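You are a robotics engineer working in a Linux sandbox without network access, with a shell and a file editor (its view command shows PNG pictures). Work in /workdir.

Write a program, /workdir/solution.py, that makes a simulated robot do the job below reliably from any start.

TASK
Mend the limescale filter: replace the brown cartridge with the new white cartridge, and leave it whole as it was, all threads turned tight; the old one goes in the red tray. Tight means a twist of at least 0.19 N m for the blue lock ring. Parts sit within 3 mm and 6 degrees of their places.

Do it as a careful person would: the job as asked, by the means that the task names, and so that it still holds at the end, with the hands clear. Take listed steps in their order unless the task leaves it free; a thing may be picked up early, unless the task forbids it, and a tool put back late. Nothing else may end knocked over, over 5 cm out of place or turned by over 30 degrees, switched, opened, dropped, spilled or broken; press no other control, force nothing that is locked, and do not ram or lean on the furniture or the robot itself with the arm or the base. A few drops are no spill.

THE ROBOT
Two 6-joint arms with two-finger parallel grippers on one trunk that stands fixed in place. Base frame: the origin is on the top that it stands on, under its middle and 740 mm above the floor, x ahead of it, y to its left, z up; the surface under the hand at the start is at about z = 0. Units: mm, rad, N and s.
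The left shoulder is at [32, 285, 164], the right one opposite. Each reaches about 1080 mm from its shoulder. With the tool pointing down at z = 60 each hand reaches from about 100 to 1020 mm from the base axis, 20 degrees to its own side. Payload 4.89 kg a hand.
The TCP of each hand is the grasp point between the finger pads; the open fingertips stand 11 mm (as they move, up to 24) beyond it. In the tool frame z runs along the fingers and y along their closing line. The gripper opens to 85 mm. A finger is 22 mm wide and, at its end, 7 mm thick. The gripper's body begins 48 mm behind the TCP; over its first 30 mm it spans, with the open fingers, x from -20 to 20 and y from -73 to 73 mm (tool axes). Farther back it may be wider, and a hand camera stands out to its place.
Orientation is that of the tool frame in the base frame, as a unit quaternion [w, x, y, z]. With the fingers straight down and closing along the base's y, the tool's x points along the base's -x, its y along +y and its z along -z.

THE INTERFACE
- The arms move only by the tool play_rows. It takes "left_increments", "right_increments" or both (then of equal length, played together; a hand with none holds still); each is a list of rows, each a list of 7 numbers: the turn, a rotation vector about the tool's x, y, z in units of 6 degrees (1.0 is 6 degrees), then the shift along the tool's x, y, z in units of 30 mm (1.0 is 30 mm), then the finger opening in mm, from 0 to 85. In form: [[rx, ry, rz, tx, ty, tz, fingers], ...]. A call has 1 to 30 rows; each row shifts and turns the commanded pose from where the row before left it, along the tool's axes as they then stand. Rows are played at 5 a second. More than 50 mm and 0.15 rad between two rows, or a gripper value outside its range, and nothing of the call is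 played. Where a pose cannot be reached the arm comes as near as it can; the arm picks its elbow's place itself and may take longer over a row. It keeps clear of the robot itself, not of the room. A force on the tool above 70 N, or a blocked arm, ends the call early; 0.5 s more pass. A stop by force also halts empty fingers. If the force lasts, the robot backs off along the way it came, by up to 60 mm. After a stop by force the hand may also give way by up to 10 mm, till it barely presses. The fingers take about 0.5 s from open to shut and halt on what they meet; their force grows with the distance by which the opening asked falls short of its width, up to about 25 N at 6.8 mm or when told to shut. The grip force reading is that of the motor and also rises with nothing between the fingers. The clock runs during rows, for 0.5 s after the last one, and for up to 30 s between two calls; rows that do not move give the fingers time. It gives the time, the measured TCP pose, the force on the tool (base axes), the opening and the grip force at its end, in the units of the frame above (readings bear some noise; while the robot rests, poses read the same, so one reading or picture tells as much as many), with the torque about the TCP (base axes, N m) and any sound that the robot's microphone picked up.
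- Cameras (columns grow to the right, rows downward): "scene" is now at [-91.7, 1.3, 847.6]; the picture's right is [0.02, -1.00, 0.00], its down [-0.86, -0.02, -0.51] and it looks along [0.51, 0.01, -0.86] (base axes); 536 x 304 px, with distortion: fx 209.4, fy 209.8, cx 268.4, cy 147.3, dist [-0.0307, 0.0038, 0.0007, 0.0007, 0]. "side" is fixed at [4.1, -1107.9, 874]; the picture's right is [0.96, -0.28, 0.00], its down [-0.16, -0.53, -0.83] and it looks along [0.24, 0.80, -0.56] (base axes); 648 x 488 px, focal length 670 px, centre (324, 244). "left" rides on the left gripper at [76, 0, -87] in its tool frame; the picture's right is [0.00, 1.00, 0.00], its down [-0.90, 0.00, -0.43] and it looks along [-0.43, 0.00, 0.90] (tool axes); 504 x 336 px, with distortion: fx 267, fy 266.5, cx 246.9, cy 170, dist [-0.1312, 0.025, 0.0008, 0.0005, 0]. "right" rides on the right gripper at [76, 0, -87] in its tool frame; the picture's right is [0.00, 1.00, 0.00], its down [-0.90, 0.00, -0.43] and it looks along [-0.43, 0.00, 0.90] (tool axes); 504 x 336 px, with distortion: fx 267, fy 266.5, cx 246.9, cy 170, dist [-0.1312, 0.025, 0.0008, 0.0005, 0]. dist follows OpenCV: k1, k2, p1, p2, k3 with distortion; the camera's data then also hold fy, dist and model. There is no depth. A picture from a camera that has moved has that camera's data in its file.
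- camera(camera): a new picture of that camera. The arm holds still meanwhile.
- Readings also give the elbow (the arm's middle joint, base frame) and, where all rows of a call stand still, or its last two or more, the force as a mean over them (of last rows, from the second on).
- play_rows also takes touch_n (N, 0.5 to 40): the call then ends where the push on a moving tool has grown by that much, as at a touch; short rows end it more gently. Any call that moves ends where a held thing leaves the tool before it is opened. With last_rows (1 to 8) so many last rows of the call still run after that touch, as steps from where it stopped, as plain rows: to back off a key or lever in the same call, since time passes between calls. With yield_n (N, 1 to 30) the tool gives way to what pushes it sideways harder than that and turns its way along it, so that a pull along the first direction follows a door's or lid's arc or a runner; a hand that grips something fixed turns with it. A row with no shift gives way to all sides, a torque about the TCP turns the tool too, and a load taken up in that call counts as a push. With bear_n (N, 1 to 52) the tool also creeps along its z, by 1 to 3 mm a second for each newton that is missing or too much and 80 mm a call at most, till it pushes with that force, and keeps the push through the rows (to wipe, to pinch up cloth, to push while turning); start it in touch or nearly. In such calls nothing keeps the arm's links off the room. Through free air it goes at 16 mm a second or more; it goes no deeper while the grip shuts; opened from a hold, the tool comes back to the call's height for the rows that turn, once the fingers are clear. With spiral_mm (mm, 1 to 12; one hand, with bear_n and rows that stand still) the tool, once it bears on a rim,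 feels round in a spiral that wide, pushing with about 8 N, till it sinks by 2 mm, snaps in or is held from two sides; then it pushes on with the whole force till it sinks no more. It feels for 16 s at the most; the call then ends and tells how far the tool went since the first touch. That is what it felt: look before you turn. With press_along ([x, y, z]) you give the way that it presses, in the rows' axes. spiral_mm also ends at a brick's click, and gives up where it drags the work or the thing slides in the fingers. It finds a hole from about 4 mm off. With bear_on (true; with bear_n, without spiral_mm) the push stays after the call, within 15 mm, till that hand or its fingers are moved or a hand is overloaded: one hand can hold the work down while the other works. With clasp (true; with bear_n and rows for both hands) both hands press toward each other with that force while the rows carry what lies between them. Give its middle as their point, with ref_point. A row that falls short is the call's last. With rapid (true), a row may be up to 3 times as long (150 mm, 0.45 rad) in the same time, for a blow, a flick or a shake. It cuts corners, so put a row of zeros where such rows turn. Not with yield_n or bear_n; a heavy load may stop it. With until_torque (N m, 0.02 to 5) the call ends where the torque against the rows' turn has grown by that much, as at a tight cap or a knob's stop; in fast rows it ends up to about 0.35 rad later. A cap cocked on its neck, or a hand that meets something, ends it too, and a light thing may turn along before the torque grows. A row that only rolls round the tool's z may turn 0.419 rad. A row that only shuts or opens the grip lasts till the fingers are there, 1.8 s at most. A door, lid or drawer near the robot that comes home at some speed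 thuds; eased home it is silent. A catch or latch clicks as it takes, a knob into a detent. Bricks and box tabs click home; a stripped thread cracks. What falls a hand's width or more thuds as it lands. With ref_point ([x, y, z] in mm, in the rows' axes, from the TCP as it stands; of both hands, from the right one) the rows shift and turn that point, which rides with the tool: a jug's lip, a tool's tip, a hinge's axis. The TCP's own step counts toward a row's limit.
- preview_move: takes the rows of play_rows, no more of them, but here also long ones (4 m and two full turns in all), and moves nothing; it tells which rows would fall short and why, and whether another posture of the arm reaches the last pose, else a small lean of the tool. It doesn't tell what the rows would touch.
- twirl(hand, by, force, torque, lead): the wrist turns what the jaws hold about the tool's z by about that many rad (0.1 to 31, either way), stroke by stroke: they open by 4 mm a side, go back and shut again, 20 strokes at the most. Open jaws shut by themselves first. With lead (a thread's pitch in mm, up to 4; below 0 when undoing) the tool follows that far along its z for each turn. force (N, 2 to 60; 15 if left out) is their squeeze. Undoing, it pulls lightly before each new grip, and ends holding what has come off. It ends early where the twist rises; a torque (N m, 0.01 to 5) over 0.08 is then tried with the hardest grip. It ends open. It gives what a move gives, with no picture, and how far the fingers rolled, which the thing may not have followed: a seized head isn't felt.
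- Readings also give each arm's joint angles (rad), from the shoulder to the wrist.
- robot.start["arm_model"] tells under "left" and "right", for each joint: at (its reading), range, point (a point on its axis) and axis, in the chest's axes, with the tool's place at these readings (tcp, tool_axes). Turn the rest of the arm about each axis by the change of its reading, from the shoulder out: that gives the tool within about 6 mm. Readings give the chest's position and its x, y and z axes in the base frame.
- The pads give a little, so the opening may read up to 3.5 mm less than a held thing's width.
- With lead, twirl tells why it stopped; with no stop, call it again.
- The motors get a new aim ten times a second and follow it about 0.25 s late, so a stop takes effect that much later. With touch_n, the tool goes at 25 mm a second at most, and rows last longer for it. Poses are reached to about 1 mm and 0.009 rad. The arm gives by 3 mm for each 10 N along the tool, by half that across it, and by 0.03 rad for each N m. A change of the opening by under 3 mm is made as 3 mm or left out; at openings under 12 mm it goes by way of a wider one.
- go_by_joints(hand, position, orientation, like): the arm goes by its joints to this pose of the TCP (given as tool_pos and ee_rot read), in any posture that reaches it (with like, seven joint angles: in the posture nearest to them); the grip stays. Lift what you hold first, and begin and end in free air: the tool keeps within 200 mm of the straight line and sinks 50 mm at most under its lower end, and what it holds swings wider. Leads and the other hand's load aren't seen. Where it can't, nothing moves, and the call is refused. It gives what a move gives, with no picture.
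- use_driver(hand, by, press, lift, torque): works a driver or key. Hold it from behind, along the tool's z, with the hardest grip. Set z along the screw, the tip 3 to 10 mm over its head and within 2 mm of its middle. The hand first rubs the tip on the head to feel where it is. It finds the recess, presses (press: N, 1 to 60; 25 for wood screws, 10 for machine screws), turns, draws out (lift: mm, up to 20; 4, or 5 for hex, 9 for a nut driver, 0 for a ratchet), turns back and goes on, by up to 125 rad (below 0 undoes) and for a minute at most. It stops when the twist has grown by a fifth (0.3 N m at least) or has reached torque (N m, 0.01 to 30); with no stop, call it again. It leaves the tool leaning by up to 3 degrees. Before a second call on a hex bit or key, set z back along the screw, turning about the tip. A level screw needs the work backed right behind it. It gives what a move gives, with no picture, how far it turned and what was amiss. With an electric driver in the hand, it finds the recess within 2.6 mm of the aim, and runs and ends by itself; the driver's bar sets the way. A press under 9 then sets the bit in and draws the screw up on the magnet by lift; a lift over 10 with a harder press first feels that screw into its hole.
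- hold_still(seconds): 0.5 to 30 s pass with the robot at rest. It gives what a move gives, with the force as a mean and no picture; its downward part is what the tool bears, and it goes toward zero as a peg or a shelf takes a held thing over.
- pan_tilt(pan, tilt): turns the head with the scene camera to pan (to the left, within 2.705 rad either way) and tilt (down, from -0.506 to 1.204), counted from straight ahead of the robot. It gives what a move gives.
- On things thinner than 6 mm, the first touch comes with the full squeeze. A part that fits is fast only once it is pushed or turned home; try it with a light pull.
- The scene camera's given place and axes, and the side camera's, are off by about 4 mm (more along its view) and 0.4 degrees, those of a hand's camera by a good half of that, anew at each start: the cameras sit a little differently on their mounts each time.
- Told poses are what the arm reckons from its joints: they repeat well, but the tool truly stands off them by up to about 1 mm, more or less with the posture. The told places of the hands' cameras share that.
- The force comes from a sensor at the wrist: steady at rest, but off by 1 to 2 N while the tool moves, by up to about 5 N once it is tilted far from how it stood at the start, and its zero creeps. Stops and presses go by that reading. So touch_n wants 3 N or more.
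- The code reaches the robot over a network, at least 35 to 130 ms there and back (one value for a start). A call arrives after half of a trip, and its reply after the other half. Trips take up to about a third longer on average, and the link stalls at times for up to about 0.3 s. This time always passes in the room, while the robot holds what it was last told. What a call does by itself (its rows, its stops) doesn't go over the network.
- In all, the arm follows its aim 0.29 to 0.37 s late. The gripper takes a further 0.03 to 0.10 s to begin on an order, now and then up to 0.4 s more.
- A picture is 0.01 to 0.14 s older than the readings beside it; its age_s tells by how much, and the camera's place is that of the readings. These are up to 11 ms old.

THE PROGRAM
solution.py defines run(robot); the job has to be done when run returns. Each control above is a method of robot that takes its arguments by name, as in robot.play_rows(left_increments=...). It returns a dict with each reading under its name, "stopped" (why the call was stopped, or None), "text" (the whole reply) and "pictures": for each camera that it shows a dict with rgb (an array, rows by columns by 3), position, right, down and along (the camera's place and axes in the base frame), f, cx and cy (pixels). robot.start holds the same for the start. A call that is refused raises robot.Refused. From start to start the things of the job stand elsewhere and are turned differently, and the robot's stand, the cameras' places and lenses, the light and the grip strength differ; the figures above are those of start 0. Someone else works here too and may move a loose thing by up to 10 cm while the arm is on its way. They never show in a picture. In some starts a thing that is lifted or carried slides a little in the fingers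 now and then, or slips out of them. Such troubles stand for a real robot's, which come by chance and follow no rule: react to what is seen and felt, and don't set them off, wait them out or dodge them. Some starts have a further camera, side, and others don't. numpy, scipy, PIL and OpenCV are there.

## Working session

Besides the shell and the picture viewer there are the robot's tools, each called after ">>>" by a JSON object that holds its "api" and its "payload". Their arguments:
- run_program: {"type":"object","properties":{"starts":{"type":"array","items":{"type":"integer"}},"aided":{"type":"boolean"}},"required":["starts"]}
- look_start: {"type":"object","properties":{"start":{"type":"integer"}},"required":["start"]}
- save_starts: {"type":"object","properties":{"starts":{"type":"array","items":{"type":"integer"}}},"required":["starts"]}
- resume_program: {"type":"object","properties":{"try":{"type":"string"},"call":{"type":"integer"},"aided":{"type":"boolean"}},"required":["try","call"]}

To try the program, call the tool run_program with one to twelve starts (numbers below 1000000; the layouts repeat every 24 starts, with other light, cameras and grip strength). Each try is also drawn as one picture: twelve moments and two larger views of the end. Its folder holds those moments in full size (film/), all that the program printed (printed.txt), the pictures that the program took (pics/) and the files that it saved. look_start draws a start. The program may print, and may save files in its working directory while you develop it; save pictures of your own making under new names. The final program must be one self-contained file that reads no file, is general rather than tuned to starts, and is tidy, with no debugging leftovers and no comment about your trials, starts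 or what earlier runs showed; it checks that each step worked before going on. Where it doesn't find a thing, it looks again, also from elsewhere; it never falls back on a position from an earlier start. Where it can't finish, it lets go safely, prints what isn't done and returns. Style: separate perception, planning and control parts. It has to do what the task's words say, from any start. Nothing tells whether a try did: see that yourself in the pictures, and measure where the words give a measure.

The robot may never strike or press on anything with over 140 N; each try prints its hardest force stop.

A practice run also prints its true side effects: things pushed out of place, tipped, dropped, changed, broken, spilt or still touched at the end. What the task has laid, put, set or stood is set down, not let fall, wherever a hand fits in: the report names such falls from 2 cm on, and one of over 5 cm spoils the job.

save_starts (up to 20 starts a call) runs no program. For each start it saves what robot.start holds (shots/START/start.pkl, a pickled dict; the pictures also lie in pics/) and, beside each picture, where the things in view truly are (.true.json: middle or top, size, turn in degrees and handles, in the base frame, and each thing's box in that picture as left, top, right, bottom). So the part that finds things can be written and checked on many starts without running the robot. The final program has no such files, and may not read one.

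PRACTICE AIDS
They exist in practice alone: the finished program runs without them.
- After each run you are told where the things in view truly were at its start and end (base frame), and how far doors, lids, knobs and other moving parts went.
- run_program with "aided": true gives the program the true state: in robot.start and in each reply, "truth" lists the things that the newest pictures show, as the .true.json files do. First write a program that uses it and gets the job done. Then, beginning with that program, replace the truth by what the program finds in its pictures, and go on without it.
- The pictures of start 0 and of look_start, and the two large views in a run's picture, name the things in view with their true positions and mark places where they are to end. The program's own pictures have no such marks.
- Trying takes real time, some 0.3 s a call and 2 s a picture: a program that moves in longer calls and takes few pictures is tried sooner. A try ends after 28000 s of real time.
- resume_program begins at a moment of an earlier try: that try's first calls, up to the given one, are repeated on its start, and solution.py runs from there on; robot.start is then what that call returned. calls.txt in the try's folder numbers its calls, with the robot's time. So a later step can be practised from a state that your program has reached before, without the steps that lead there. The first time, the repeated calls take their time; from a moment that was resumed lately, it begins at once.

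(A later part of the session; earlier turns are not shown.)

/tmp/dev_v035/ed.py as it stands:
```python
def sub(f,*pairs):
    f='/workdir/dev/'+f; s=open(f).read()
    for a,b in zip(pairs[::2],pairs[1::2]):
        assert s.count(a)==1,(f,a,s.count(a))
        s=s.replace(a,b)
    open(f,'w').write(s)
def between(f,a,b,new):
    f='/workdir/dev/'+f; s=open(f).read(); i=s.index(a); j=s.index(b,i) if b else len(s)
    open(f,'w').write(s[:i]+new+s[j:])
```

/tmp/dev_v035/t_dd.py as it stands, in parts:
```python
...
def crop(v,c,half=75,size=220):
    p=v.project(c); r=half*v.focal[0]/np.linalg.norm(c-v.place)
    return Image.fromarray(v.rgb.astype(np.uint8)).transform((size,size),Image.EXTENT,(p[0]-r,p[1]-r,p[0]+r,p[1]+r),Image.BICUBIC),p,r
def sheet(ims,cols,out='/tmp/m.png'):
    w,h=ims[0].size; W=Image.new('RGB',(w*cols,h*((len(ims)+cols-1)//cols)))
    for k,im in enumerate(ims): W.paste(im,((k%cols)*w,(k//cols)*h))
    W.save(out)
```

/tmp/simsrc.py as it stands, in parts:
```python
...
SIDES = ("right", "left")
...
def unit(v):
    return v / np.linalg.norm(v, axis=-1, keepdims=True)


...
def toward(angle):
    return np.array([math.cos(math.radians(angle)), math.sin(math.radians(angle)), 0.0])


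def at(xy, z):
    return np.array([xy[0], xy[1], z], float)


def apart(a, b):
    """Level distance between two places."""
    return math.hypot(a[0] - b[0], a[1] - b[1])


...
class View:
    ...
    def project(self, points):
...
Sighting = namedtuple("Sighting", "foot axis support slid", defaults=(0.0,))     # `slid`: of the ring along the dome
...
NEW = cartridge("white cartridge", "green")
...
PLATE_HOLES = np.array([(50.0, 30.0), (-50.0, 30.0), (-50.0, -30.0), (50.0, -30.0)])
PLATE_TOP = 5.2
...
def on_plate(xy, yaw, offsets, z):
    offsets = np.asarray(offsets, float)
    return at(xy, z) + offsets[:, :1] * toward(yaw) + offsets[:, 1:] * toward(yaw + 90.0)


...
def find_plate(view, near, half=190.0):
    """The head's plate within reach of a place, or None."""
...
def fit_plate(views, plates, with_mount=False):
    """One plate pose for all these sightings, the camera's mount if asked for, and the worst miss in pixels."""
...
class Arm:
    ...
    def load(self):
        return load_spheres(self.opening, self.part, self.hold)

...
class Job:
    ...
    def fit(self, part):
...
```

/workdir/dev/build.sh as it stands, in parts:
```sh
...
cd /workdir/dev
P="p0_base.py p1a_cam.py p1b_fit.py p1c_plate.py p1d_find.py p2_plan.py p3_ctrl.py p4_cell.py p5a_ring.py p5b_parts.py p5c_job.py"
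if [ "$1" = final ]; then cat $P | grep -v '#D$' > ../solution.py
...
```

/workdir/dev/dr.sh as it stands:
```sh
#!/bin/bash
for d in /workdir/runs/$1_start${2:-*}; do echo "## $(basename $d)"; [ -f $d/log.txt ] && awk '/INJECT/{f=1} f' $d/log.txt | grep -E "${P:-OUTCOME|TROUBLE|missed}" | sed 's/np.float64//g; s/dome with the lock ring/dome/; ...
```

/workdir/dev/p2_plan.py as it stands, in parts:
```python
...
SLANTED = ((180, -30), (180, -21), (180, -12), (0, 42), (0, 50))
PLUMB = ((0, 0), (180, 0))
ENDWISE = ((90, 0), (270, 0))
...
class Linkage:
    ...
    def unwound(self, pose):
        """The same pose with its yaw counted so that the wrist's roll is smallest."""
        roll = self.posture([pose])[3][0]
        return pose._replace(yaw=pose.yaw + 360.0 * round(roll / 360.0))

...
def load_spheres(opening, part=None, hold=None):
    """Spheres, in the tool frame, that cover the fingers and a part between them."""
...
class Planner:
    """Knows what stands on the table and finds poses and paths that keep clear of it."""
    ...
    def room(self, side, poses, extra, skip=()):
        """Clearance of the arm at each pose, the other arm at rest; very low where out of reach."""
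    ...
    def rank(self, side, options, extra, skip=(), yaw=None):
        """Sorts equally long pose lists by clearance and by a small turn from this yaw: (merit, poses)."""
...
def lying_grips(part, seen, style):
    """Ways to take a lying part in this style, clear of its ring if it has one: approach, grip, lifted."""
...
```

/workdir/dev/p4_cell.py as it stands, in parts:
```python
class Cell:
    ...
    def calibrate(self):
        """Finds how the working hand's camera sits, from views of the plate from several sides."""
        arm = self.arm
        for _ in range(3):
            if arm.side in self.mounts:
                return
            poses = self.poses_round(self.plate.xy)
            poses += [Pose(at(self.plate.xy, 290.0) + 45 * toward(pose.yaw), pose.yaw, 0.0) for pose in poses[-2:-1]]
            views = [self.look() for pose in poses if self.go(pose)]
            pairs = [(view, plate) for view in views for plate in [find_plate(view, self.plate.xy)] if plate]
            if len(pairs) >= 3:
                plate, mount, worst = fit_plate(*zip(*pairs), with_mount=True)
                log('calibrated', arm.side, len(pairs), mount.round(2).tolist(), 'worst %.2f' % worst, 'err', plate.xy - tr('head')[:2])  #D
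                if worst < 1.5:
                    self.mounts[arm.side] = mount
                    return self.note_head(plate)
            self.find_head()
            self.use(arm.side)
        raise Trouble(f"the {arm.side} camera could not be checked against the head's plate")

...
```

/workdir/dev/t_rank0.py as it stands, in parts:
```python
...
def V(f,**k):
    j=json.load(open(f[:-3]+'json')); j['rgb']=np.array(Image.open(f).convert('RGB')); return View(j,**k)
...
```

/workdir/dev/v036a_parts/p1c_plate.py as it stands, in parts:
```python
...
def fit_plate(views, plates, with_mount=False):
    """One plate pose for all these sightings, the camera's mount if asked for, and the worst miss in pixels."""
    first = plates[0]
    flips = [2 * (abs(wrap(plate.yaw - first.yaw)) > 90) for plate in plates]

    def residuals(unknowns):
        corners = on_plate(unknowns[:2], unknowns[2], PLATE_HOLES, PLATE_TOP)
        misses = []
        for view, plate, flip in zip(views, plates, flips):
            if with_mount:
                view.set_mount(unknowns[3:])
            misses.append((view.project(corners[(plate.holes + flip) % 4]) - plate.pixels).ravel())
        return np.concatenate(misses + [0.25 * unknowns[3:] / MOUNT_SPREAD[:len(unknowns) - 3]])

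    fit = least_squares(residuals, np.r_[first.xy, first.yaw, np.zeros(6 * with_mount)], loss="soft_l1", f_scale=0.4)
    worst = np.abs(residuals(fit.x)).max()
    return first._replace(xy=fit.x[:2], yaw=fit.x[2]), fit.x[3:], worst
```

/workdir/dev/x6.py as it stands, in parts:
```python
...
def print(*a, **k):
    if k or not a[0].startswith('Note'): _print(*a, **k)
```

>>> {"api": "run_program", "payload": {"starts": [144,145,146,147,148,149,150,151,152,154,155,156], "aided": true}}

```text
start 144: the program ran to its end; ended at 2399 s after 1834 calls; force stops 0; side effects: scale scrap was pushed out of place; picture: runs/038_start144/film.png
truly, at the start (base frame, mm): limescale filter head middle [227.0, -33.0, 29.0], turned -127.0 degrees; white cartridge middle [229.0, 181.0, 46.0], turned -122.0 degrees; clear filter dome middle [227.0, -33.0, 85.0], turned -127.0 degrees; blue lock ring middle [227.0, -33.0, 52.0], turned -127.0 degrees; brown cartridge middle [227.0, -33.0, 80.0], turned -127.0 degrees; scale scrap top [277.0, -233.0, 4.0], turned -74.0 degrees; limescale filter leaflet middle [550.0, -278.0, 133.0], turned -75.0 degrees; blue pyjama top middle [548.0, 418.0, 23.0], its own corners (two of the hem, then the upper outer ends) [[460.0, 398.0, 2.0], [530.0, 339.0, 15.0], [604.0, 330.0, 11.0], [513.0, 519.0, 1.0]], the middle of its top edge [656.0, 385.0, 14.0], 24% lying open; cartridge stand middle [275.0, 214.0, 10.0], turned -93.0 degrees; red tray middle [277.0, -233.0, 15.0], turned -74.0 degrees
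truly, at the end (base frame, mm): limescale filter head middle [227.0, -35.0, 29.0], turned -126.0 degrees; white cartridge middle [226.0, -35.0, 80.0], turned -120.0 degrees; clear filter dome middle [268.0, 54.0, 26.0], turned 92.0 degrees; blue lock ring middle [283.0, 54.0, 28.0], turned 88.0 degrees; brown cartridge middle [590.0, 30.0, 14.0], turned -166.0 degrees; scale scrap top [402.0, -60.0, 4.0], turned -42.0 degrees; muddy handkerchief middle [-252.0, -782.0, 21.0], its own corners [[-133.0, -702.0, 21.0], [-326.0, -662.0, 21.0], [-367.0, -857.0, 21.0], [-174.0, -897.0, 21.0]], 100% lying open
Stopped: the dome with the lock ring could not be picked up. Not done: put the dome back, tighten the lock ring, clear the hands.

start 145: the program ran to its end; ended at 251 s after 206 calls; force stops 0; side effects: none; picture: runs/038_start145/film.png
truly, at the start (base frame, mm): limescale filter head middle [277.0, 5.0, 29.0], turned -86.0 degrees; white cartridge middle [248.0, 211.0, 46.0], turned -2.0 degrees; clear filter dome middle [277.0, 5.0, 85.0], turned -86.0 degrees; blue lock ring middle [277.0, 5.0, 52.0], turned -86.0 degrees; brown cartridge middle [277.0, 5.0, 80.0], turned -86.0 degrees; scale scrap top [237.0, -218.0, 4.0], turned -75.0 degrees; limescale filter leaflet middle [495.0, -370.0, 133.0], turned -81.0 degrees; blue pyjama top middle [499.0, 418.0, 23.0], its own corners (two of the hem, then the upper outer ends) [[410.0, 398.0, 2.0], [480.0, 339.0, 15.0], [554.0, 330.0, 11.0], [464.0, 519.0, 1.0]], the middle of its top edge [606.0, 384.0, 14.0], 24% lying open; red tray middle [237.0, -218.0, 15.0], turned -75.0 degrees
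truly, at the end (base frame, mm): limescale filter head middle [277.0, 5.0, 29.0], turned -86.0 degrees; white cartridge middle [248.0, 211.0, 46.0], turned -2.0 degrees; clear filter dome middle [277.0, 5.0, 85.0], turned -86.0 degrees; blue lock ring middle [277.0, 5.0, 52.0], turned -86.0 degrees; brown cartridge middle [277.0, 5.0, 80.0], turned -86.0 degrees; scale scrap top [237.0, -218.0, 4.0], turned -75.0 degrees; muddy handkerchief middle [-303.0, -782.0, 21.0], its own corners [[-183.0, -702.0, 21.0], [-376.0, -662.0, 21.0], [-417.0, -857.0, 21.0], [-224.0, -897.0, 21.0]], 100% lying open
Stopped: the left camera could not be checked against the head's plate. Not done: undo the lock ring, set the dome aside, put the brown cartridge in the red tray, fit the white cartridge, put the dome back, tighten the lock ring, clear the hands.

start 146: the program ran to its end; ended at 713 s after 467 calls; force stops 0; side effects: none; picture: runs/038_start146/film.png
truly, at the start (base frame, mm): limescale filter head middle [244.0, 21.0, 29.0], turned -117.0 degrees; white cartridge middle [185.0, 265.0, 14.0], turned 147.0 degrees; clear filter dome middle [244.0, 21.0, 85.0], turned -117.0 degrees; blue lock ring middle [244.0, 21.0, 52.0], turned -117.0 degrees; brown cartridge middle [244.0, 21.0, 80.0], turned -117.0 degrees; scale scrap top [92.0, -193.0, 4.0], turned -121.0 degrees; blue pyjama top middle [399.0, 418.0, 23.0], its own corners (two of the hem, then the upper outer ends) [[310.0, 398.0, 2.0], [380.0, 339.0, 15.0], [454.0, 330.0, 11.0], [364.0, 519.0, 1.0]], the middle of its top edge [506.0, 384.0, 14.0], 24% lying open; limescale filter leaflet middle [416.0, -358.0, 133.0], turned -90.0 degrees
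truly, at the end (base frame, mm): limescale filter head middle [242.0, 23.0, 29.0], turned -117.0 degrees; white cartridge middle [155.0, 382.0, 14.0], turned -52.0 degrees; clear filter dome middle [402.0, 23.0, 43.0], turned -121.0 degrees; blue lock ring middle [402.0, 24.0, 10.0], turned -61.0 degrees; brown cartridge middle [93.0, -194.0, 42.0], turned -118.0 degrees; scale scrap top [92.0, -193.0, 4.0], turned -121.0 degrees; muddy handkerchief middle [-403.0, -782.0, 21.0], its own corners [[-283.0, -702.0, 21.0], [-476.0, -662.0, 21.0], [-517.0, -857.0, 21.0], [-324.0, -897.0, 21.0]], 100% lying open; damp guest towel middle [-48.0, -822.0, 35.0], its own corners [[43.0, -791.0, 23.0], [-56.0, -736.0, 23.0], [-206.0, -914.0, 23.0], [49.0, -928.0, 24.0]], 49% lying open
Stopped: no hand gets at the lying white cartridge. Not done: fit the white cartridge, put the dome back, tighten the lock ring, clear the hands.

start 147: the program ran to its end; ended at 1000 s after 730 calls; force stops 0; side effects: none; picture: runs/038_start147/film.png
truly, at the start (base frame, mm): limescale filter head middle [174.0, 39.0, 29.0], turned -67.0 degrees; white cartridge middle [220.0, 312.0, 14.0], turned 27.0 degrees; clear filter dome middle [174.0, 39.0, 85.0], turned -67.0 degrees; blue lock ring middle [174.0, 39.0, 52.0], turned -67.0 degrees; brown cartridge middle [174.0, 39.0, 80.0], turned -67.0 degrees; scale scrap top [275.0, -156.0, 4.0], turned -60.0 degrees; blue pyjama top middle [499.0, 468.0, 23.0], its own corners (two of the hem, then the upper outer ends) [[410.0, 448.0, 2.0], [480.0, 389.0, 15.0], [554.0, 380.0, 11.0], [464.0, 569.0, 1.0]], the middle of its top edge [606.0, 434.0, 14.0], 24% lying open; limescale filter leaflet middle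 [542.0, -322.0, 133.0], turned -96.0 degrees; red tray middle [275.0, -156.0, 15.0], turned -60.0 degrees
truly, at the end (base frame, mm): limescale filter head middle [174.0, 39.0, 29.0], turned -66.0 degrees; white cartridge middle [174.0, 38.0, 80.0], turned 56.0 degrees; clear filter dome middle [78.0, 62.0, 27.0], turned 44.0 degrees; blue lock ring middle [81.0, 59.0, 28.0], turned -135.0 degrees; brown cartridge middle [273.0, -157.0, 42.0], turned -67.0 degrees; scale scrap top [275.0, -156.0, 4.0], turned -60.0 degrees; muddy handkerchief middle [-303.0, -732.0, 21.0], its own corners [[-183.0, -652.0, 21.0], [-376.0, -612.0, 21.0], [-417.0, -807.0, 21.0], [-224.0, -847.0, 21.0]], 100% lying open
Stopped: no hand gets at the lying dome with the lock ring. Not done: put the dome back, tighten the lock ring, clear the hands.

start 148: the program ran to its end; ended at 1186 s after 907 calls; force stops 0; side effects: none; picture: runs/038_start148/film.png
truly, at the start (base frame, mm): limescale filter head middle [396.0, -114.0, 29.0], turned -14.0 degrees; white cartridge middle [262.0, 186.0, 46.0], turned 66.0 degrees; clear filter dome middle [396.0, -114.0, 85.0], turned -14.0 degrees; blue lock ring middle [396.0, -114.0, 52.0], turned -14.0 degrees; brown cartridge middle [396.0, -114.0, 80.0], turned -14.0 degrees; scale scrap top [287.0, -302.0, 4.0], turned -93.0 degrees; limescale filter leaflet middle [612.0, -382.0, 133.0], turned -90.0 degrees; red tray middle [287.0, -302.0, 15.0], turned -93.0 degrees
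truly, at the end (base frame, mm): limescale filter head middle [396.0, -112.0, 29.0], turned -12.0 degrees; white cartridge middle [397.0, -113.0, 80.0], turned 66.0 degrees; clear filter dome middle [410.0, 38.0, 24.0], turned -13.0 degrees; blue lock ring middle [391.0, 17.0, 28.0], turned -39.0 degrees; brown cartridge middle [286.0, -300.0, 42.0], turned -13.0 degrees; scale scrap top [287.0, -302.0, 4.0], turned -93.0 degrees; muddy handkerchief middle [-252.0, -832.0, 21.0], its own corners [[-133.0, -752.0, 21.0], [-326.0, -712.0, 21.0], [-367.0, -907.0, 21.0], [-174.0, -947.0, 21.0]], 100% lying open
Stopped: the lock ring has rolled off the dome. Not done: put the dome back, tighten the lock ring, clear the hands.

start 149: the program ran to its end; ended at 1415 s after 1001 calls; force stops 0; side effects: none; picture: runs/038_start149/film.png
truly, at the start (base frame, mm): limescale filter head middle [291.0, -65.0, 29.0], turned -177.0 degrees; white cartridge middle [214.0, 170.0, 46.0], turned 166.0 degrees; clear filter dome middle [291.0, -65.0, 85.0], turned -177.0 degrees; blue lock ring middle [291.0, -65.0, 52.0], turned -177.0 degrees; brown cartridge middle [291.0, -65.0, 80.0], turned -177.0 degrees; scale scrap top [201.0, -274.0, 4.0], turned -56.0 degrees; limescale filter leaflet middle [509.0, -349.0, 133.0], turned -91.0 degrees; blue pyjama top middle [449.0, 368.0, 23.0], its own corners (two of the hem, then the upper outer ends) [[360.0, 348.0, 2.0], [430.0, 289.0, 15.0], [504.0, 280.0, 11.0], [414.0, 469.0, 1.0]], the middle of its top edge [556.0, 334.0, 14.0], 24% lying open
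truly, at the end (base frame, mm): limescale filter head middle [292.0, -64.0, 29.0], turned -177.0 degrees; white cartridge middle [291.0, -64.0, 80.0], turned 166.0 degrees; clear filter dome middle [231.0, -15.0, 36.0], turned 60.0 degrees; blue lock ring middle [231.0, 6.0, 9.0], turned 23.0 degrees; brown cartridge middle [200.0, -274.0, 42.0], turned 152.0 degrees; scale scrap top [201.0, -274.0, 4.0], turned -56.0 degrees; muddy handkerchief middle [-353.0, -832.0, 21.0], its own corners [[-233.0, -752.0, 21.0], [-426.0, -712.0, 21.0], [-467.0, -907.0, 21.0], [-274.0, -947.0, 21.0]], 100% lying open
Stopped: no hand gets at the lying bare dome. Not done: put the dome back, tighten the lock ring, clear the hands.

start 150: the program ran to its end; ended at 1293 s after 887 calls; force stops 0; side effects: none; picture: runs/038_start150/film.png
truly, at the start (base frame, mm): limescale filter head middle [251.0, 40.0, 29.0], turned -117.0 degrees; white cartridge middle [384.0, 296.0, 14.0], turned -24.0 degrees; clear filter dome middle [251.0, 40.0, 85.0], turned -117.0 degrees; blue lock ring middle [251.0, 40.0, 52.0], turned -117.0 degrees; brown cartridge middle [251.0, 40.0, 80.0], turned -117.0 degrees; scale scrap top [360.0, -305.0, 4.0], turned -85.0 degrees; limescale filter leaflet middle [611.0, -327.0, 133.0], turned -75.0 degrees; blue pyjama top middle [599.0, 418.0, 23.0], its own corners (two of the hem, then the upper outer ends) [[510.0, 398.0, 2.0], [580.0, 339.0, 15.0], [654.0, 330.0, 11.0], [564.0, 519.0, 1.0]], the middle of its top edge [706.0, 384.0, 14.0], 24% lying open; red tray middle [360.0, -305.0, 15.0], turned -85.0 degrees; cartridge stand middle [314.0, 217.0, 10.0], turned -98.0 degrees
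truly, at the end (base frame, mm): limescale filter head middle [254.0, 40.0, 29.0], turned -117.0 degrees; white cartridge middle [253.0, 40.0, 80.0], turned -19.0 degrees; clear filter dome middle [253.0, 40.0, 85.0], turned -60.0 degrees; blue lock ring middle [254.0, 40.0, 57.0], turned 20.0 degrees; brown cartridge middle [361.0, -305.0, 42.0], turned -117.0 degrees; scale scrap top [360.0, -305.0, 4.0], turned -85.0 degrees; muddy handkerchief middle [-203.0, -782.0, 21.0], its own corners [[-83.0, -702.0, 21.0], [-276.0, -662.0, 21.0], [-317.0, -857.0, 21.0], [-124.0, -897.0, 21.0]], 100% lying open
Done.

start 151: the program ran to its end; ended at 1601 s after 1162 calls; force stops 0; side effects: none; picture: runs/038_start151/film.png
truly, at the start (base frame, mm): limescale filter head middle [226.0, 48.0, 29.0], turned -141.0 degrees; white cartridge middle [263.0, 204.0, 46.0], turned -146.0 degrees; clear filter dome middle [226.0, 48.0, 85.0], turned -141.0 degrees; blue lock ring middle [226.0, 48.0, 52.0], turned -141.0 degrees; brown cartridge middle [226.0, 48.0, 80.0], turned -141.0 degrees; scale scrap top [354.0, -249.0, 4.0], turned -116.0 degrees; limescale filter leaflet middle [631.0, -352.0, 133.0], turned -86.0 degrees; blue pyjama top middle [599.0, 418.0, 23.0], its own corners (two of the hem, then the upper outer ends) [[510.0, 398.0, 2.0], [580.0, 339.0, 15.0], [654.0, 330.0, 11.0], [564.0, 519.0, 1.0]], the middle of its top edge [706.0, 384.0, 14.0], 24% lying open; red tray middle [354.0, -249.0, 15.0], turned -116.0 degrees; cartridge stand middle [294.0, 212.0, 10.0], turned -68.0 degrees
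truly, at the end (base frame, mm): limescale filter head middle [227.0, 48.0, 29.0], turned -141.0 degrees; white cartridge middle [228.0, 48.0, 80.0], turned -147.0 degrees; clear filter dome middle [227.0, 48.0, 85.0], turned 179.0 degrees; blue lock ring middle [227.0, 48.0, 57.0], turned -155.0 degrees; brown cartridge middle [354.0, -250.0, 42.0], turned -138.0 degrees; scale scrap top [354.0, -249.0, 4.0], turned -116.0 degrees; muddy handkerchief middle [-203.0, -782.0, 21.0], its own corners [[-83.0, -702.0, 21.0], [-276.0, -662.0, 21.0], [-317.0, -857.0, 21.0], [-124.0, -897.0, 21.0]], 100% lying open
Done.

start 152: the program ran to its end; ended at 1144 s after 871 calls; force stops 0; side effects: none; picture: runs/038_start152/film.png
truly, at the start (base frame, mm): limescale filter head middle [263.0, 20.0, 29.0], turned -96.0 degrees; white cartridge middle [350.0, 274.0, 14.0], turned -15.0 degrees; clear filter dome middle [263.0, 20.0, 85.0], turned -96.0 degrees; blue lock ring middle [263.0, 20.0, 52.0], turned -96.0 degrees; brown cartridge middle [263.0, 20.0, 80.0], turned -96.0 degrees; scale scrap top [375.0, -283.0, 4.0], turned -62.0 degrees; limescale filter leaflet middle [632.0, -311.0, 133.0], turned -97.0 degrees; blue pyjama top middle [599.0, 418.0, 23.0], its own corners (two of the hem, then the upper outer ends) [[510.0, 398.0, 2.0], [580.0, 339.0, 15.0], [654.0, 330.0, 11.0], [564.0, 519.0, 1.0]], the middle of its top edge [706.0, 384.0, 14.0], 24% lying open; red tray middle [375.0, -283.0, 15.0], turned -62.0 degrees; cartridge stand middle [303.0, 168.0, 10.0], turned -76.0 degrees
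truly, at the end (base frame, mm): limescale filter head middle [263.0, 19.0, 29.0], turned -97.0 degrees; white cartridge middle [262.0, 20.0, 80.0], turned -72.0 degrees; clear filter dome middle [254.0, -47.0, 67.0], turned -111.0 degrees; blue lock ring middle [256.0, -34.0, 40.0], turned -45.0 degrees; brown cartridge middle [373.0, -284.0, 42.0], turned -97.0 degrees; scale scrap top [375.0, -283.0, 4.0], turned -62.0 degrees; muddy handkerchief middle [-203.0, -782.0, 21.0], its own corners [[-83.0, -702.0, 21.0], [-276.0, -662.0, 21.0], [-317.0, -857.0, 21.0], [-124.0, -897.0, 21.0]], 100% lying open
Stopped: no hand gets at the lying dome with the lock ring. Not done: put the dome back, tighten the lock ring, clear the hands.

start 154: the program ran to its end; ended at 1491 s after 1144 calls; force stops 0; side effects: none; picture: runs/038_start154/film.png
truly, at the start (base frame, mm): limescale filter head middle [270.0, 8.0, 29.0], turned -36.0 degrees; white cartridge middle [294.0, 230.0, 46.0], turned -50.0 degrees; clear filter dome middle [270.0, 8.0, 85.0], turned -36.0 degrees; blue lock ring middle [270.0, 8.0, 52.0], turned -36.0 degrees; brown cartridge middle [270.0, 8.0, 80.0], turned -36.0 degrees; scale scrap top [317.0, -269.0, 4.0], turned -106.0 degrees; limescale filter leaflet middle [564.0, -365.0, 133.0], turned -78.0 degrees; blue pyjama top middle [549.0, 368.0, 23.0], its own corners (two of the hem, then the upper outer ends) [[460.0, 348.0, 2.0], [530.0, 289.0, 15.0], [604.0, 280.0, 11.0], [513.0, 469.0, 1.0]], the middle of its top edge [656.0, 335.0, 14.0], 24% lying open; red tray middle [317.0, -269.0, 15.0], turned -106.0 degrees; cartridge stand middle [252.0, 197.0, 10.0], turned -93.0 degrees
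truly, at the end (base frame, mm): limescale filter head middle [269.0, 9.0, 29.0], turned -35.0 degrees; white cartridge middle [265.0, 13.0, 82.0], turned -38.0 degrees; clear filter dome middle [232.0, 40.0, 134.0], turned 61.0 degrees; blue lock ring middle [254.0, 23.0, 114.0], turned 118.0 degrees; brown cartridge middle [317.0, -271.0, 42.0], turned -35.0 degrees; scale scrap top [317.0, -269.0, 4.0], turned -106.0 degrees; muddy handkerchief middle [-252.0, -832.0, 21.0], its own corners [[-133.0, -752.0, 21.0], [-326.0, -712.0, 21.0], [-367.0, -907.0, 21.0], [-174.0, -947.0, 21.0]], 100% lying open
Stopped: the lock ring has rolled off the dome. Not done: put the dome back, tighten the lock ring, clear the hands.

start 155: the program ran to its end; ended at 1082 s after 816 calls; force stops 0; side effects: none; picture: runs/038_start155/film.png
truly, at the start (base frame, mm): limescale filter head middle [452.0, -92.0, 29.0], turned -123.0 degrees; white cartridge middle [369.0, 252.0, 38.0], turned -57.0 degrees; clear filter dome middle [452.0, -92.0, 85.0], turned -123.0 degrees; blue lock ring middle [452.0, -92.0, 52.0], turned -123.0 degrees; brown cartridge middle [452.0, -92.0, 80.0], turned -123.0 degrees; scale scrap top [281.0, -264.0, 4.0], turned -98.0 degrees; limescale filter leaflet middle [644.0, -373.0, 133.0], turned -89.0 degrees; blue pyjama top middle [598.0, 418.0, 23.0], its own corners (two of the hem, then the upper outer ends) [[510.0, 398.0, 2.0], [580.0, 339.0, 15.0], [654.0, 330.0, 11.0], [563.0, 519.0, 1.0]], the middle of its top edge [706.0, 385.0, 14.0], 24% lying open; red tray middle [281.0, -264.0, 15.0], turned -98.0 degrees; cartridge stand middle [280.0, 204.0, 10.0], turned -122.0 degrees
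truly, at the end (base frame, mm): limescale filter head middle [453.0, -88.0, 29.0], turned -121.0 degrees; white cartridge middle [453.0, -89.0, 80.0], turned -73.0 degrees; clear filter dome middle [453.0, -89.0, 85.0], turned -135.0 degrees; blue lock ring middle [453.0, -88.0, 57.0], turned -77.0 degrees; brown cartridge middle [281.0, -265.0, 42.0], turned -91.0 degrees; scale scrap top [281.0, -264.0, 4.0], turned -98.0 degrees; muddy handkerchief middle [-202.0, -782.0, 21.0], its own corners [[-83.0, -702.0, 21.0], [-276.0, -662.0, 21.0], [-317.0, -857.0, 21.0], [-124.0, -897.0, 21.0]], 100% lying open
Done.

start 156: the program ran to its end; ended at 1534 s after 1100 calls; force stops 0; side effects: none; picture: runs/038_start156/film.png
truly, at the start (base frame, mm): limescale filter head middle [235.0, 96.0, 29.0], turned -152.0 degrees; white cartridge middle [309.0, 263.0, 46.0], turned -70.0 degrees; clear filter dome middle [235.0, 96.0, 85.0], turned -152.0 degrees; blue lock ring middle [235.0, 96.0, 52.0], turned -152.0 degrees; brown cartridge middle [235.0, 96.0, 80.0], turned -152.0 degrees; scale scrap top [278.0, -247.0, 4.0], turned -66.0 degrees; limescale filter leaflet middle [589.0, -259.0, 133.0], turned -85.0 degrees; blue pyjama top middle [549.0, 468.0, 23.0], its own corners (two of the hem, then the upper outer ends) [[460.0, 448.0, 2.0], [530.0, 389.0, 15.0], [604.0, 380.0, 11.0], [514.0, 569.0, 1.0]], the middle of its top edge [656.0, 434.0, 14.0], 24% lying open; red tray middle [278.0, -247.0, 15.0], turned -66.0 degrees
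truly, at the end (base frame, mm): limescale filter head middle [231.0, 96.0, 29.0], turned -151.0 degrees; white cartridge middle [231.0, 96.0, 80.0], turned -49.0 degrees; clear filter dome middle [231.0, 96.0, 85.0], turned 4.0 degrees; blue lock ring middle [231.0, 96.0, 57.0], turned -62.0 degrees; brown cartridge middle [277.0, -247.0, 42.0], turned -152.0 degrees; scale scrap top [278.0, -247.0, 4.0], turned -66.0 degrees; muddy handkerchief middle [-253.0, -732.0, 21.0], its own corners [[-133.0, -652.0, 21.0], [-326.0, -612.0, 21.0], [-367.0, -807.0, 21.0], [-174.0, -847.0, 21.0]], 100% lying open
Done.
```

```bash
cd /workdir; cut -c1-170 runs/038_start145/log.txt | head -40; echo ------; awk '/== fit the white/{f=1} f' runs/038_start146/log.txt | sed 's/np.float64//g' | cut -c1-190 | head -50
```

```text
  0    0 == find the parts
  6   14       settle [ 0.3 -1.3 -0.9]
 11   29       settle [ 1.1  2.  -1.9]
 18   44       settle [-0.8  1.6  0.5]
 54   82       settle [ 1.4 -1.4  1.5]
 59   99       settle [-2.5 -3.3  1.7]
 97  127    candidate filter head [278.2   3.2  51.6]
103  135    confirm filter head [277.9   4.7] [277.9   4.9]
103  135    candidate white cartridge [251.7 212.3  45. ]
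113  144    confirm white cartridge [248.5 211.1   9.6] [249.  211.2   9.7]
113  144 found white cartridge [249.  211.2   9.7] [-0. -0. 10.] sup 0.86 slid 0 err [0.9 0.2 1.7]
113  144    candidate red tray [ 236.6 -216.3   30. ]
123  155    confirm red tray [ 237.2 -218.1   30. ] [ 236.4 -217.7   30. ]
123  155 == undo the lock ring
147  181 calibrated left 5 [0.25, -0.95, 1.94, 0.08, 0.01, 0.02] worst 1.56 err [ 0.7 -0.1]
169  203 calibrated left 5 [0.37, -0.92, 1.89, 0.09, 0.03, 0.04] worst 1.79 err [ 0.6 -0.1]
195  229 calibrated left 5 [0.1, -0.81, 1.9, 0.05, -0.02, -0.0] worst 1.88 err [ 0.7 -0.1]
200  234 TROUBLE the left camera could not be checked against the head's plate
205  250       settle [ 1.6  1.1 -0.5]
------
334  508 == fit the white cartridge
339  516 saw white cartridge err [ 0.8 -0.4  0.5] support 0.95
343  524 gripped white cartridge right w 27.1 yaw 236 [13.6 57.5 76.1  0. ] F [-0.2 -0.1  0.7] off [ 0.2  0.  -0.1]
344  526       truth white cartridge [185.0, 264.0, 89.0] yaw 147.0 tilt 90
345  526 in hand white cartridge [13.6 57.5 76.1  0. ] -> [14.  57.6 77.   0. ] true centre [-16.3  -0.7  18.5]
345  526 spot [241.7 222.6   0. ]
347  534       truth white cartridge [155.0, 382.0, 14.0] yaw -52.0 tilt 90
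347  534    stop right stopped in row 7 (right hand): the held thing left the tool; the commanded pose is now the measured one [204.8 273.3 103.8] [-0.9  0.6  0.5]
347  534 SLIPPED white cartridge [204.8 273.3 103.8]
354  545    on head? white cartridge 0.0 sup 0.00
357  548    on head? white cartridge 0.0 sup 0.00
370  566    confirm white cartridge [124.1 360.6  11.2] [124.4 358.1  16. ]
370  566 found white cartridge [124.4 358.1  16. ] [ 7.8  6.2 -0.4] sup 0.66 slid 0 err [-0.8 -0.2  0.7]
370  566 OUTCOME white cartridge [155.0, 382.0, 14.0] 90
376  590       settle [-0.3 -4.7 -6.5]
383  606       settle [-2.9  4.1  5. ]
421  650       settle [ 2.8 -2.1 -3.4]
426  667       settle [-1.9 -4.  -3.8]
462  697 TROUBLE no hand gets at the lying white cartridge
466  712       settle [1.8 2.1 4.9]
```

```bash
cd /workdir/dev && grep -h calibrated ../runs/0[23]*/log.txt | sed -E 's/.*worst ([0-9.]+).*/\1/' | sort -n | awk '{a[NR]=$1} END{print NR, a[int(NR/2)], a[int(NR*.9)], a[int(NR*.95)], a[NR-5], a[NR-4], a[NR-3]}'; cat > t_c2.py <<'E'
exec(open('/workdir/dev/t_dd.py').read())
from PIL import ImageDraw
def pics(d):
    calls=[int(l.split()[0]) for l in open(d+'/calls.txt') if 'camera' in l and l.split()[0].isdigit()]
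    fs=sorted((f for f in glob.glob(d+'/pics/*.png') if '/000_' not in f),key=lambda f:int(os.path.basename(f).split('_')[0]))
    return list(zip(calls,fs))
if __name__=='__main__' and len(sys.argv)==1:
    np.set_printoptions(precision=2)
    vs=[V(f) for c,f in pics('/workdir/runs/038_start145') if c<=147][-5:]
    ps=[find_plate(v,(277,5)) for v in vs]; pl,m,w=fit_plate(vs,ps,True); ims=[]
    C=on_plate(pl.xy,pl.yaw,PLATE_HOLES,PLATE_TOP)
    for v,p in zip(vs,ps):
        q=v.project(C); print([ (px-q[np.linalg.norm(q-px,axis=1).argmin()]).round(2).tolist() for px in p.pixels])
        im,c,r=crop(v,at(pl.xy,5),80,480); d=ImageDraw.Draw(im)
        for pts,col in ((q,'green'),(p.pixels,'red')):
            for x in (pts+.5-c+r)*240/r: d.ellipse([x[0]-2,x[1]-2,x[0]+2,x[1]+2],fill=col)
        ims.append(im)
    sheet(ims,3)
E
python3 t_c2.py
```

```text
102 0.43 0.87 1.06 1.07 1.14 1.56
[[-0.03, -0.04], [1.54, -0.16], [-0.09, 0.07], [0.09, 0.14]]
[[-0.2, -0.03], [0.17, -0.18], [-0.17, -0.41]]
[[0.04, 0.12], [-0.04, 0.03], [-0.29, 0.08], [-0.03, 0.27]]
[[-0.03, 0.15], [0.11, 0.04], [0.02, 0.01]]
[[-0.04, -0.15], [0.01, -0.05], [0.05, 0.02], [-0.03, -0.04]]
```

View /tmp/m.png

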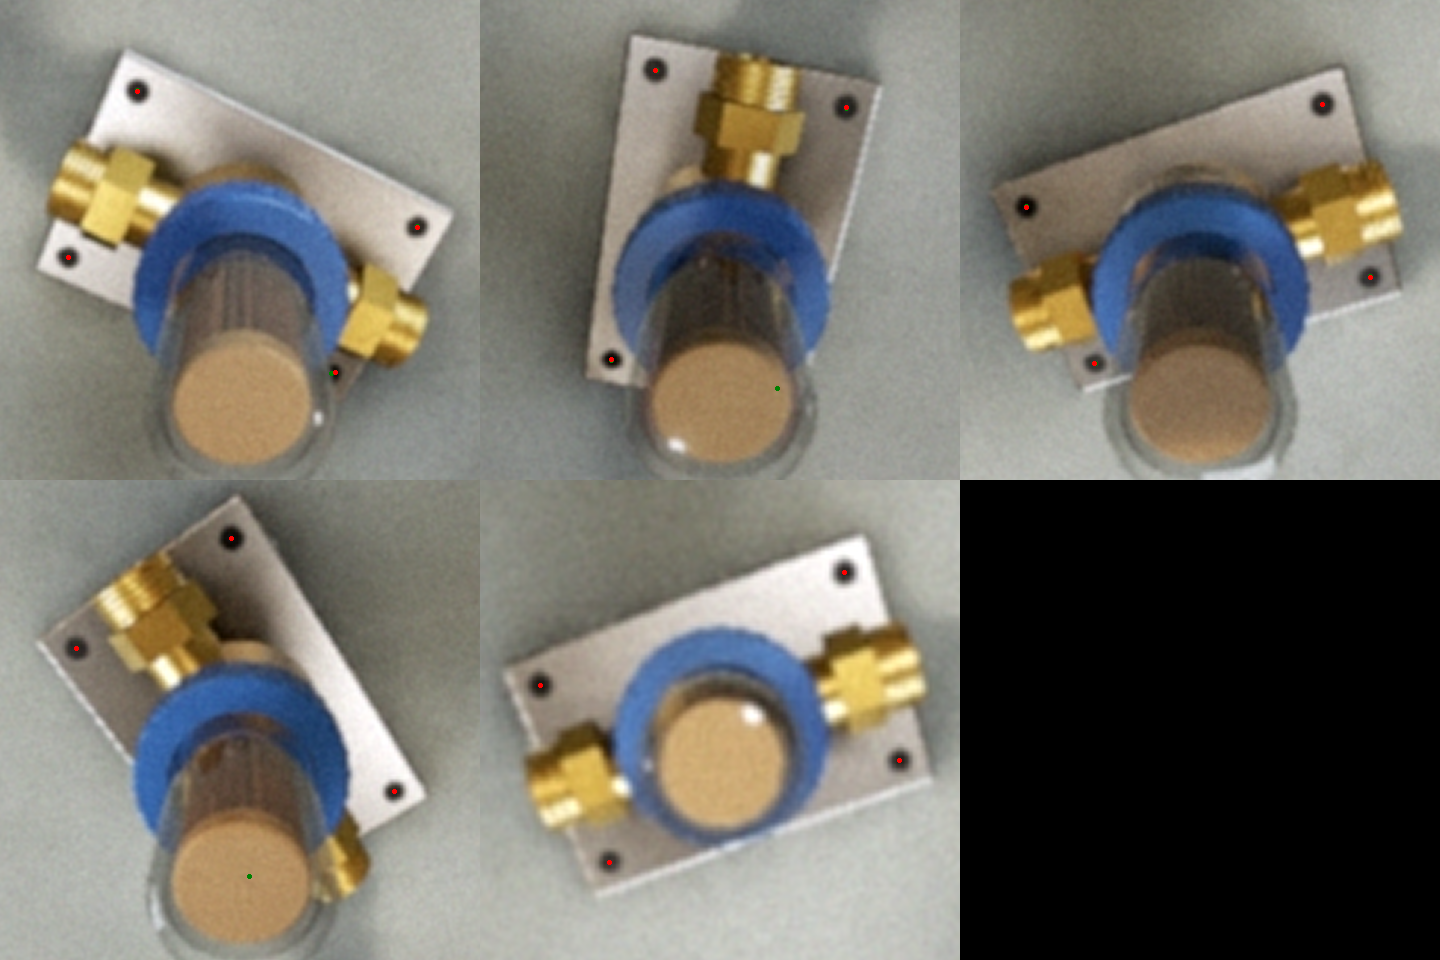

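```bash
cd /workdir/dev && python3 - <<'E'
from ed import *
sub('p1c_plate.py','''the camera's mount if asked for, and the worst miss in pixels."""''','''the camera's mount if asked for, and the miss in pixels.

    The two worst misses are passed over, since a hole may be half hidden.
    """''','''    worst = np.abs(residuals(fit.x)).max()
''','''    worst = np.sort(np.abs(residuals(fit.x)))[-3]
''')
sub('p4_cell.py','if worst < 1.5:','if worst < 1.5:')
E
cat > /tmp/v.py <<'E'
import sys; sys.argv.append('x')
exec(open('/workdir/dev/t_c2.py').read())
P=pics('/workdir/runs/038_start146')
fs=[f for c,f in P if 357<c<=370][-2:]+[f for c,f in P if c>370 and 'scene' in f][:1]
sheet([Image.open(f).resize((504,336)) for f in fs],3)
start=pickle.load(open('/workdir/shots/2/start.pkl','rb')); pl=Planner(start)
print([l.base for l in pl.links.values()])
seen=Sighting(np.array([124.4,358.1,16]),unit(np.array([7.8,6.2,-.4])),1)
for st in (SLANTED,PLUMB,ENDWISE):
  for w in lying_grips(NEW,seen,st):
    print('%.0f %d'%(w[1].yaw,w[1].tilt),[pl.room(s,[pl.links[s].unwound(p) for p in w],load_spheres(46)) for s in SIDES])
# reach map for a lying cartridge
for y in range(560,180,-30):
    row=''
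    for x in range(-20,330,25):
        k=0
        for a in range(0,360,45):
            s=Sighting(at((x,y),14)-38*toward(a),toward(a),1)
            k+=any(pl.rank(sd,lying_grips(NEW,s,st),load_spheres(85 if st is ENDWISE else 46)) for sd in SIDES for st in (PLUMB,ENDWISE,SLANTED))
        row+=' #' if apart((x,y),pl.links['left'].base)<90 else ' %d'%k
    print(y,row)
E
python3 /tmp/v.py
```

```text
[array([  60., -420.,  164.]), array([ 60., 420., 164.])]
218 -30 [array([-999., -999., -999.]), array([   7., -999.,  -37.])]
218 -21 [array([-999.,  -20., -999.]), array([ -22., -999.,  -55.])]
218 -12 [array([-27., -27., -36.]), array([-999., -999., -999.])]
38 42 [array([-999., -999., -999.]), array([ 25., -36., -18.])]
38 50 [array([-999., -999., -999.]), array([ 45., -14.,  -8.])]
38 0 [array([-46., -48., -46.]), array([-999., -999., -999.])]
218 0 [array([-46., -48., -46.]), array([-999., -999., -999.])]
128 0 [array([-36., -39., -36.]), array([-999., -999., -999.])]
308 0 [array([-67., -57., -67.]), array([-999., -999., -999.])]
560  2 2 3 2 3 3 3 3 4 5 5 5 8 8
530  2 2 2 2 2 3 3 3 4 4 4 5 6 8
500  1 1 # # # 2 3 3 4 4 5 5 5 8
470  0 # # # # # # 2 3 4 5 5 6 8
440  # # # # # # # 2 3 3 6 8 8 8
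410  # # # # # # # 1 3 4 8 8 8 8
380  # # # # # # # 2 4 8 8 8 8 8
350  0 # # # # # 1 3 3 8 8 8 8 8
320  1 2 2 1 2 2 3 3 8 8 8 8 8 8
290  8 3 3 3 3 4 6 8 8 8 8 8 8 8
260  8 8 8 8 8 8 8 8 8 8 8 8 8 8
230  8 8 8 8 8 8 8 8 8 8 8 8 8 8
200  8 8 8 8 8 8 8 8 8 8 8 8 8 8
```

View /tmp/m.png

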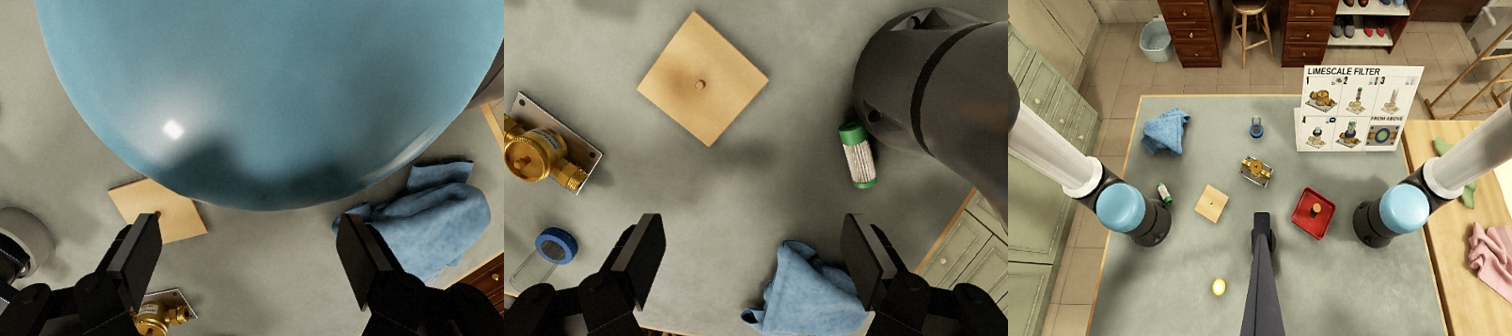

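```bash
cd /workdir/dev && W=110 ./dr.sh 038 | sed 's/OUTCOME //; s/missed/MISS/' | cut -c1-100 | grep -v "^##.*14[56]"
```

```text
## 038_start144
437 585 dome [289, -136, 24] tilt 100 ring [312, -126, 28] tilt 90 sep 25.4
443 600 MISS dome True 45.5 [ 282. -140.4 34. ] [ 281.6 -140.1 32.5]
478 651 MISS dome True 45.3 [ 282.1 -136.9 29.5] [ 282.5 -136.9 29. ]
642 892 dome [405, 69, 43] tilt 0 ring [404, 70, 10] tilt 0 sep 33.0
697 957 dome [268, 54, 26] tilt 102 ring [283, 54, 28] tilt 91 sep 15.1
702 966 MISS dome False 55.9 [253.6 54.2 46.7] [253.4 54.4 32.8]
736 1011 MISS dome False 55.9 [253.6 53.4 47.6] [253.6 53.5 33. ]
1828 2378 TROUBLE the dome could not be picked up
## 038_start147
451 646 dome [298, 78, 43] tilt 0 ring [298, 77, 10] tilt 0 sep 33.0
521 729 dome [300, 132, 24] tilt 99 ring [278, 120, 28] tilt 90 sep 25.4
628 862 dome [78, 62, 27] tilt 90 ring [81, 59, 28] tilt 90 sep 4.4
725 984 TROUBLE no hand gets at the lying dome
## 038_start148
444 600 dome [425, -13, 43] tilt 0 ring [424, -12, 10] tilt 0 sep 33.0
619 812 dome [428, 10, 43] tilt 0 ring [428, 11, 10] tilt 0 sep 33.0
902 1170 dome [410, 38, 24] tilt 99 ring [391, 17, 28] tilt 90 sep 28.6
902 1170 TROUBLE the lock ring has rolled off the dome
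## 038_start149
450 620 dome [483, 3, 25] tilt 86 ring [458, -12, 28] tilt 90 sep 29.3
542 751 dome [400, 36, 25] tilt 100 ring [386, 19, 28] tilt 90 sep 22.2
639 883 dome [193, 1, 34] tilt 71 ring [231, 7, 9] tilt 180 sep 45.9
731 1017 MISS bare dome True 36.8 [451.9 96.5 24.3] [451.6 96. 24.8]
999 1413 TROUBLE no hand gets at the lying bare dome
## 038_start150
423 619 dome [351, 60, 24] tilt 99 ring [322, 65, 28] tilt 90 sep 29.7
518 752 dome [389, 22, 28] tilt 105 ring [386, 23, 29] tilt 116 sep 3.3
623 898 dome [379, -37, 26] tilt 103 ring [374, -26, 28] tilt 92 sep 12.2
722 1040 dome [364, 66, 24] tilt 100 ring [369, 43, 28] tilt 90 sep 23.9
815 1166 dome [370, -39, 24] tilt 99 ring [376, -60, 29] tilt 97 sep 22.4
## 038_start151
370 520 dome [367, 165, 25] tilt 85 ring [348, 149, 28] tilt 90 sep 25.0
474 665 dome [337, 115, 43] tilt 0 ring [338, 114, 10] tilt 0 sep 33.0
535 736 dome [242, 131, 44] tilt 142 ring [249, 149, 15] tilt 168 sep 34.8
1082 1473 dome [295, -43, 29] tilt 108 ring [296, -45, 29] tilt 118 sep 2.2
## 038_start152
511 682 dome [163, 157, 24] tilt 99 ring [139, 152, 28] tilt 92 sep 24.8
741 959 dome [254, -47, 67] tilt 25 ring [256, -34, 40] tilt 32 sep 30.0
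867 1141 TROUBLE no hand gets at the lying dome
## 038_start154
397 523 dome [288, 87, 27] tilt 90 ring [290, 90, 28] tilt 90 sep 3.7
451 587 dome [292, 90, 27] tilt 90 ring [293, 92, 28] tilt 90 sep 2.4
554 717 dome [290, 94, 24] tilt 99 ring [283, 67, 30] tilt 110 sep 28.5
657 861 dome [323, 63, 43] tilt 0 ring [325, 63, 10] tilt 0 sep 33.1
1139 1474 dome [232, 40, 134] tilt 56 ring [254, 23, 114] tilt 56 sep 34.2
1139 1474 TROUBLE the lock ring has rolled off the dome
## 038_start155
491 635 dome [388, 73, 24] tilt 99 ring [376, 45, 28] tilt 90 sep 30.7
582 760 dome [301, 47, 29] tilt 109 ring [297, 48, 29] tilt 119 sep 4.1
673 885 dome [405, -13, 43] tilt 0 ring [406, -13, 10] tilt 0 sep 33.0
742 962 dome [390, 14, 27] tilt 90 ring [388, 9, 28] tilt 90 sep 5.5
## 038_start156
371 529 dome [378, 69, 24] tilt 100 ring [361, 83, 28] tilt 90 sep 22.4
525 749 dome [313, 21, 25] tilt 101 ring [307, 5, 28] tilt 91 sep 17.3
677 953 dome [319, -46, 43] tilt 0 ring [320, -46, 10] tilt 0 sep 33.0
743 1032 dome [271, 166, 36] tilt 113 ring [281, 185, 9] tilt 180 sep 34.5
```

```bash
cd /workdir && n=$(grep -n "truth red tray" runs/038_start144/log.txt | head -1 | cut -d: -f1); sed -n "$((n-16)),$((n+4))p" runs/038_start144/log.txt | sed 's/np.float64//g; s/dome with the lock ring/dome/; s/\.0,/,/g; s/  */ /g' | cut -c1-150
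```

```text
390 530 in hand dome [ 0.6 63.6 0.1 0. ] -> [ 0.4 63.1 -0.4 0. ] true centre [ 0.4 -0.1 20.8]
390 530 head err [0.1 0.1] yaw 233.6 4
390 530 INJECT dome row 1 of 4 [227. -57.7 205.6]
391 532 truth clear filter dome [289, -136, 24.0] yaw -99.0 tilt 100
391 532 truth blue lock ring [312, -126, 28.0] yaw 110.0 tilt 90
392 534 SLIPPED dome [227.1 -35. 189.6]
399 543 on head? dome 5.0 sup 0.00
402 545 on head? dome 5.0 sup 0.00
410 552 confirm lock ring [ 312.2 -126. 28.8] [ 312.4 -126.5 28.6]
432 577 ring views 4 ['0.86', '0.99', '0.81', '0.80'] walls 0.18
432 577 found dome [ 320.7 -122.7 28.9] [-9.1 -4. -0.8] sup 0.74 slid 0 err [-7.4 -4.1 1.5]
437 585 on head? white cartridge -1.7 sup 0.83
437 585 OUTCOME dome [289, -136, 24.0] tilt 100 ring [312, -126, 28.0] tilt 90 sep 25.4
443 600 truth clear filter dome [288, -133, 25.0] yaw -100.0 tilt 100
443 600 truth blue lock ring [309, -121, 29.0] yaw 135.0 tilt 96
443 600 truth brown cartridge [277, -228, 42.0] yaw -125.0 tilt 0
443 600 truth red tray [277, -229, 15.0] yaw -73.0 tilt 0
443 600 missed dome True 45.5 [ 282. -140.4 34. ] [ 281.6 -140.1 32.5]
444 601 truth blue lock ring [311, -120, 28.0] yaw 115.0 tilt 90
454 611 confirm lock ring [ 311.9 -120.1 28.5] [ 312.1 -119.5 28.5]
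472 633 ring views 4 ['0.86', '0.91', '0.83', '0.87'] walls 0.15
```

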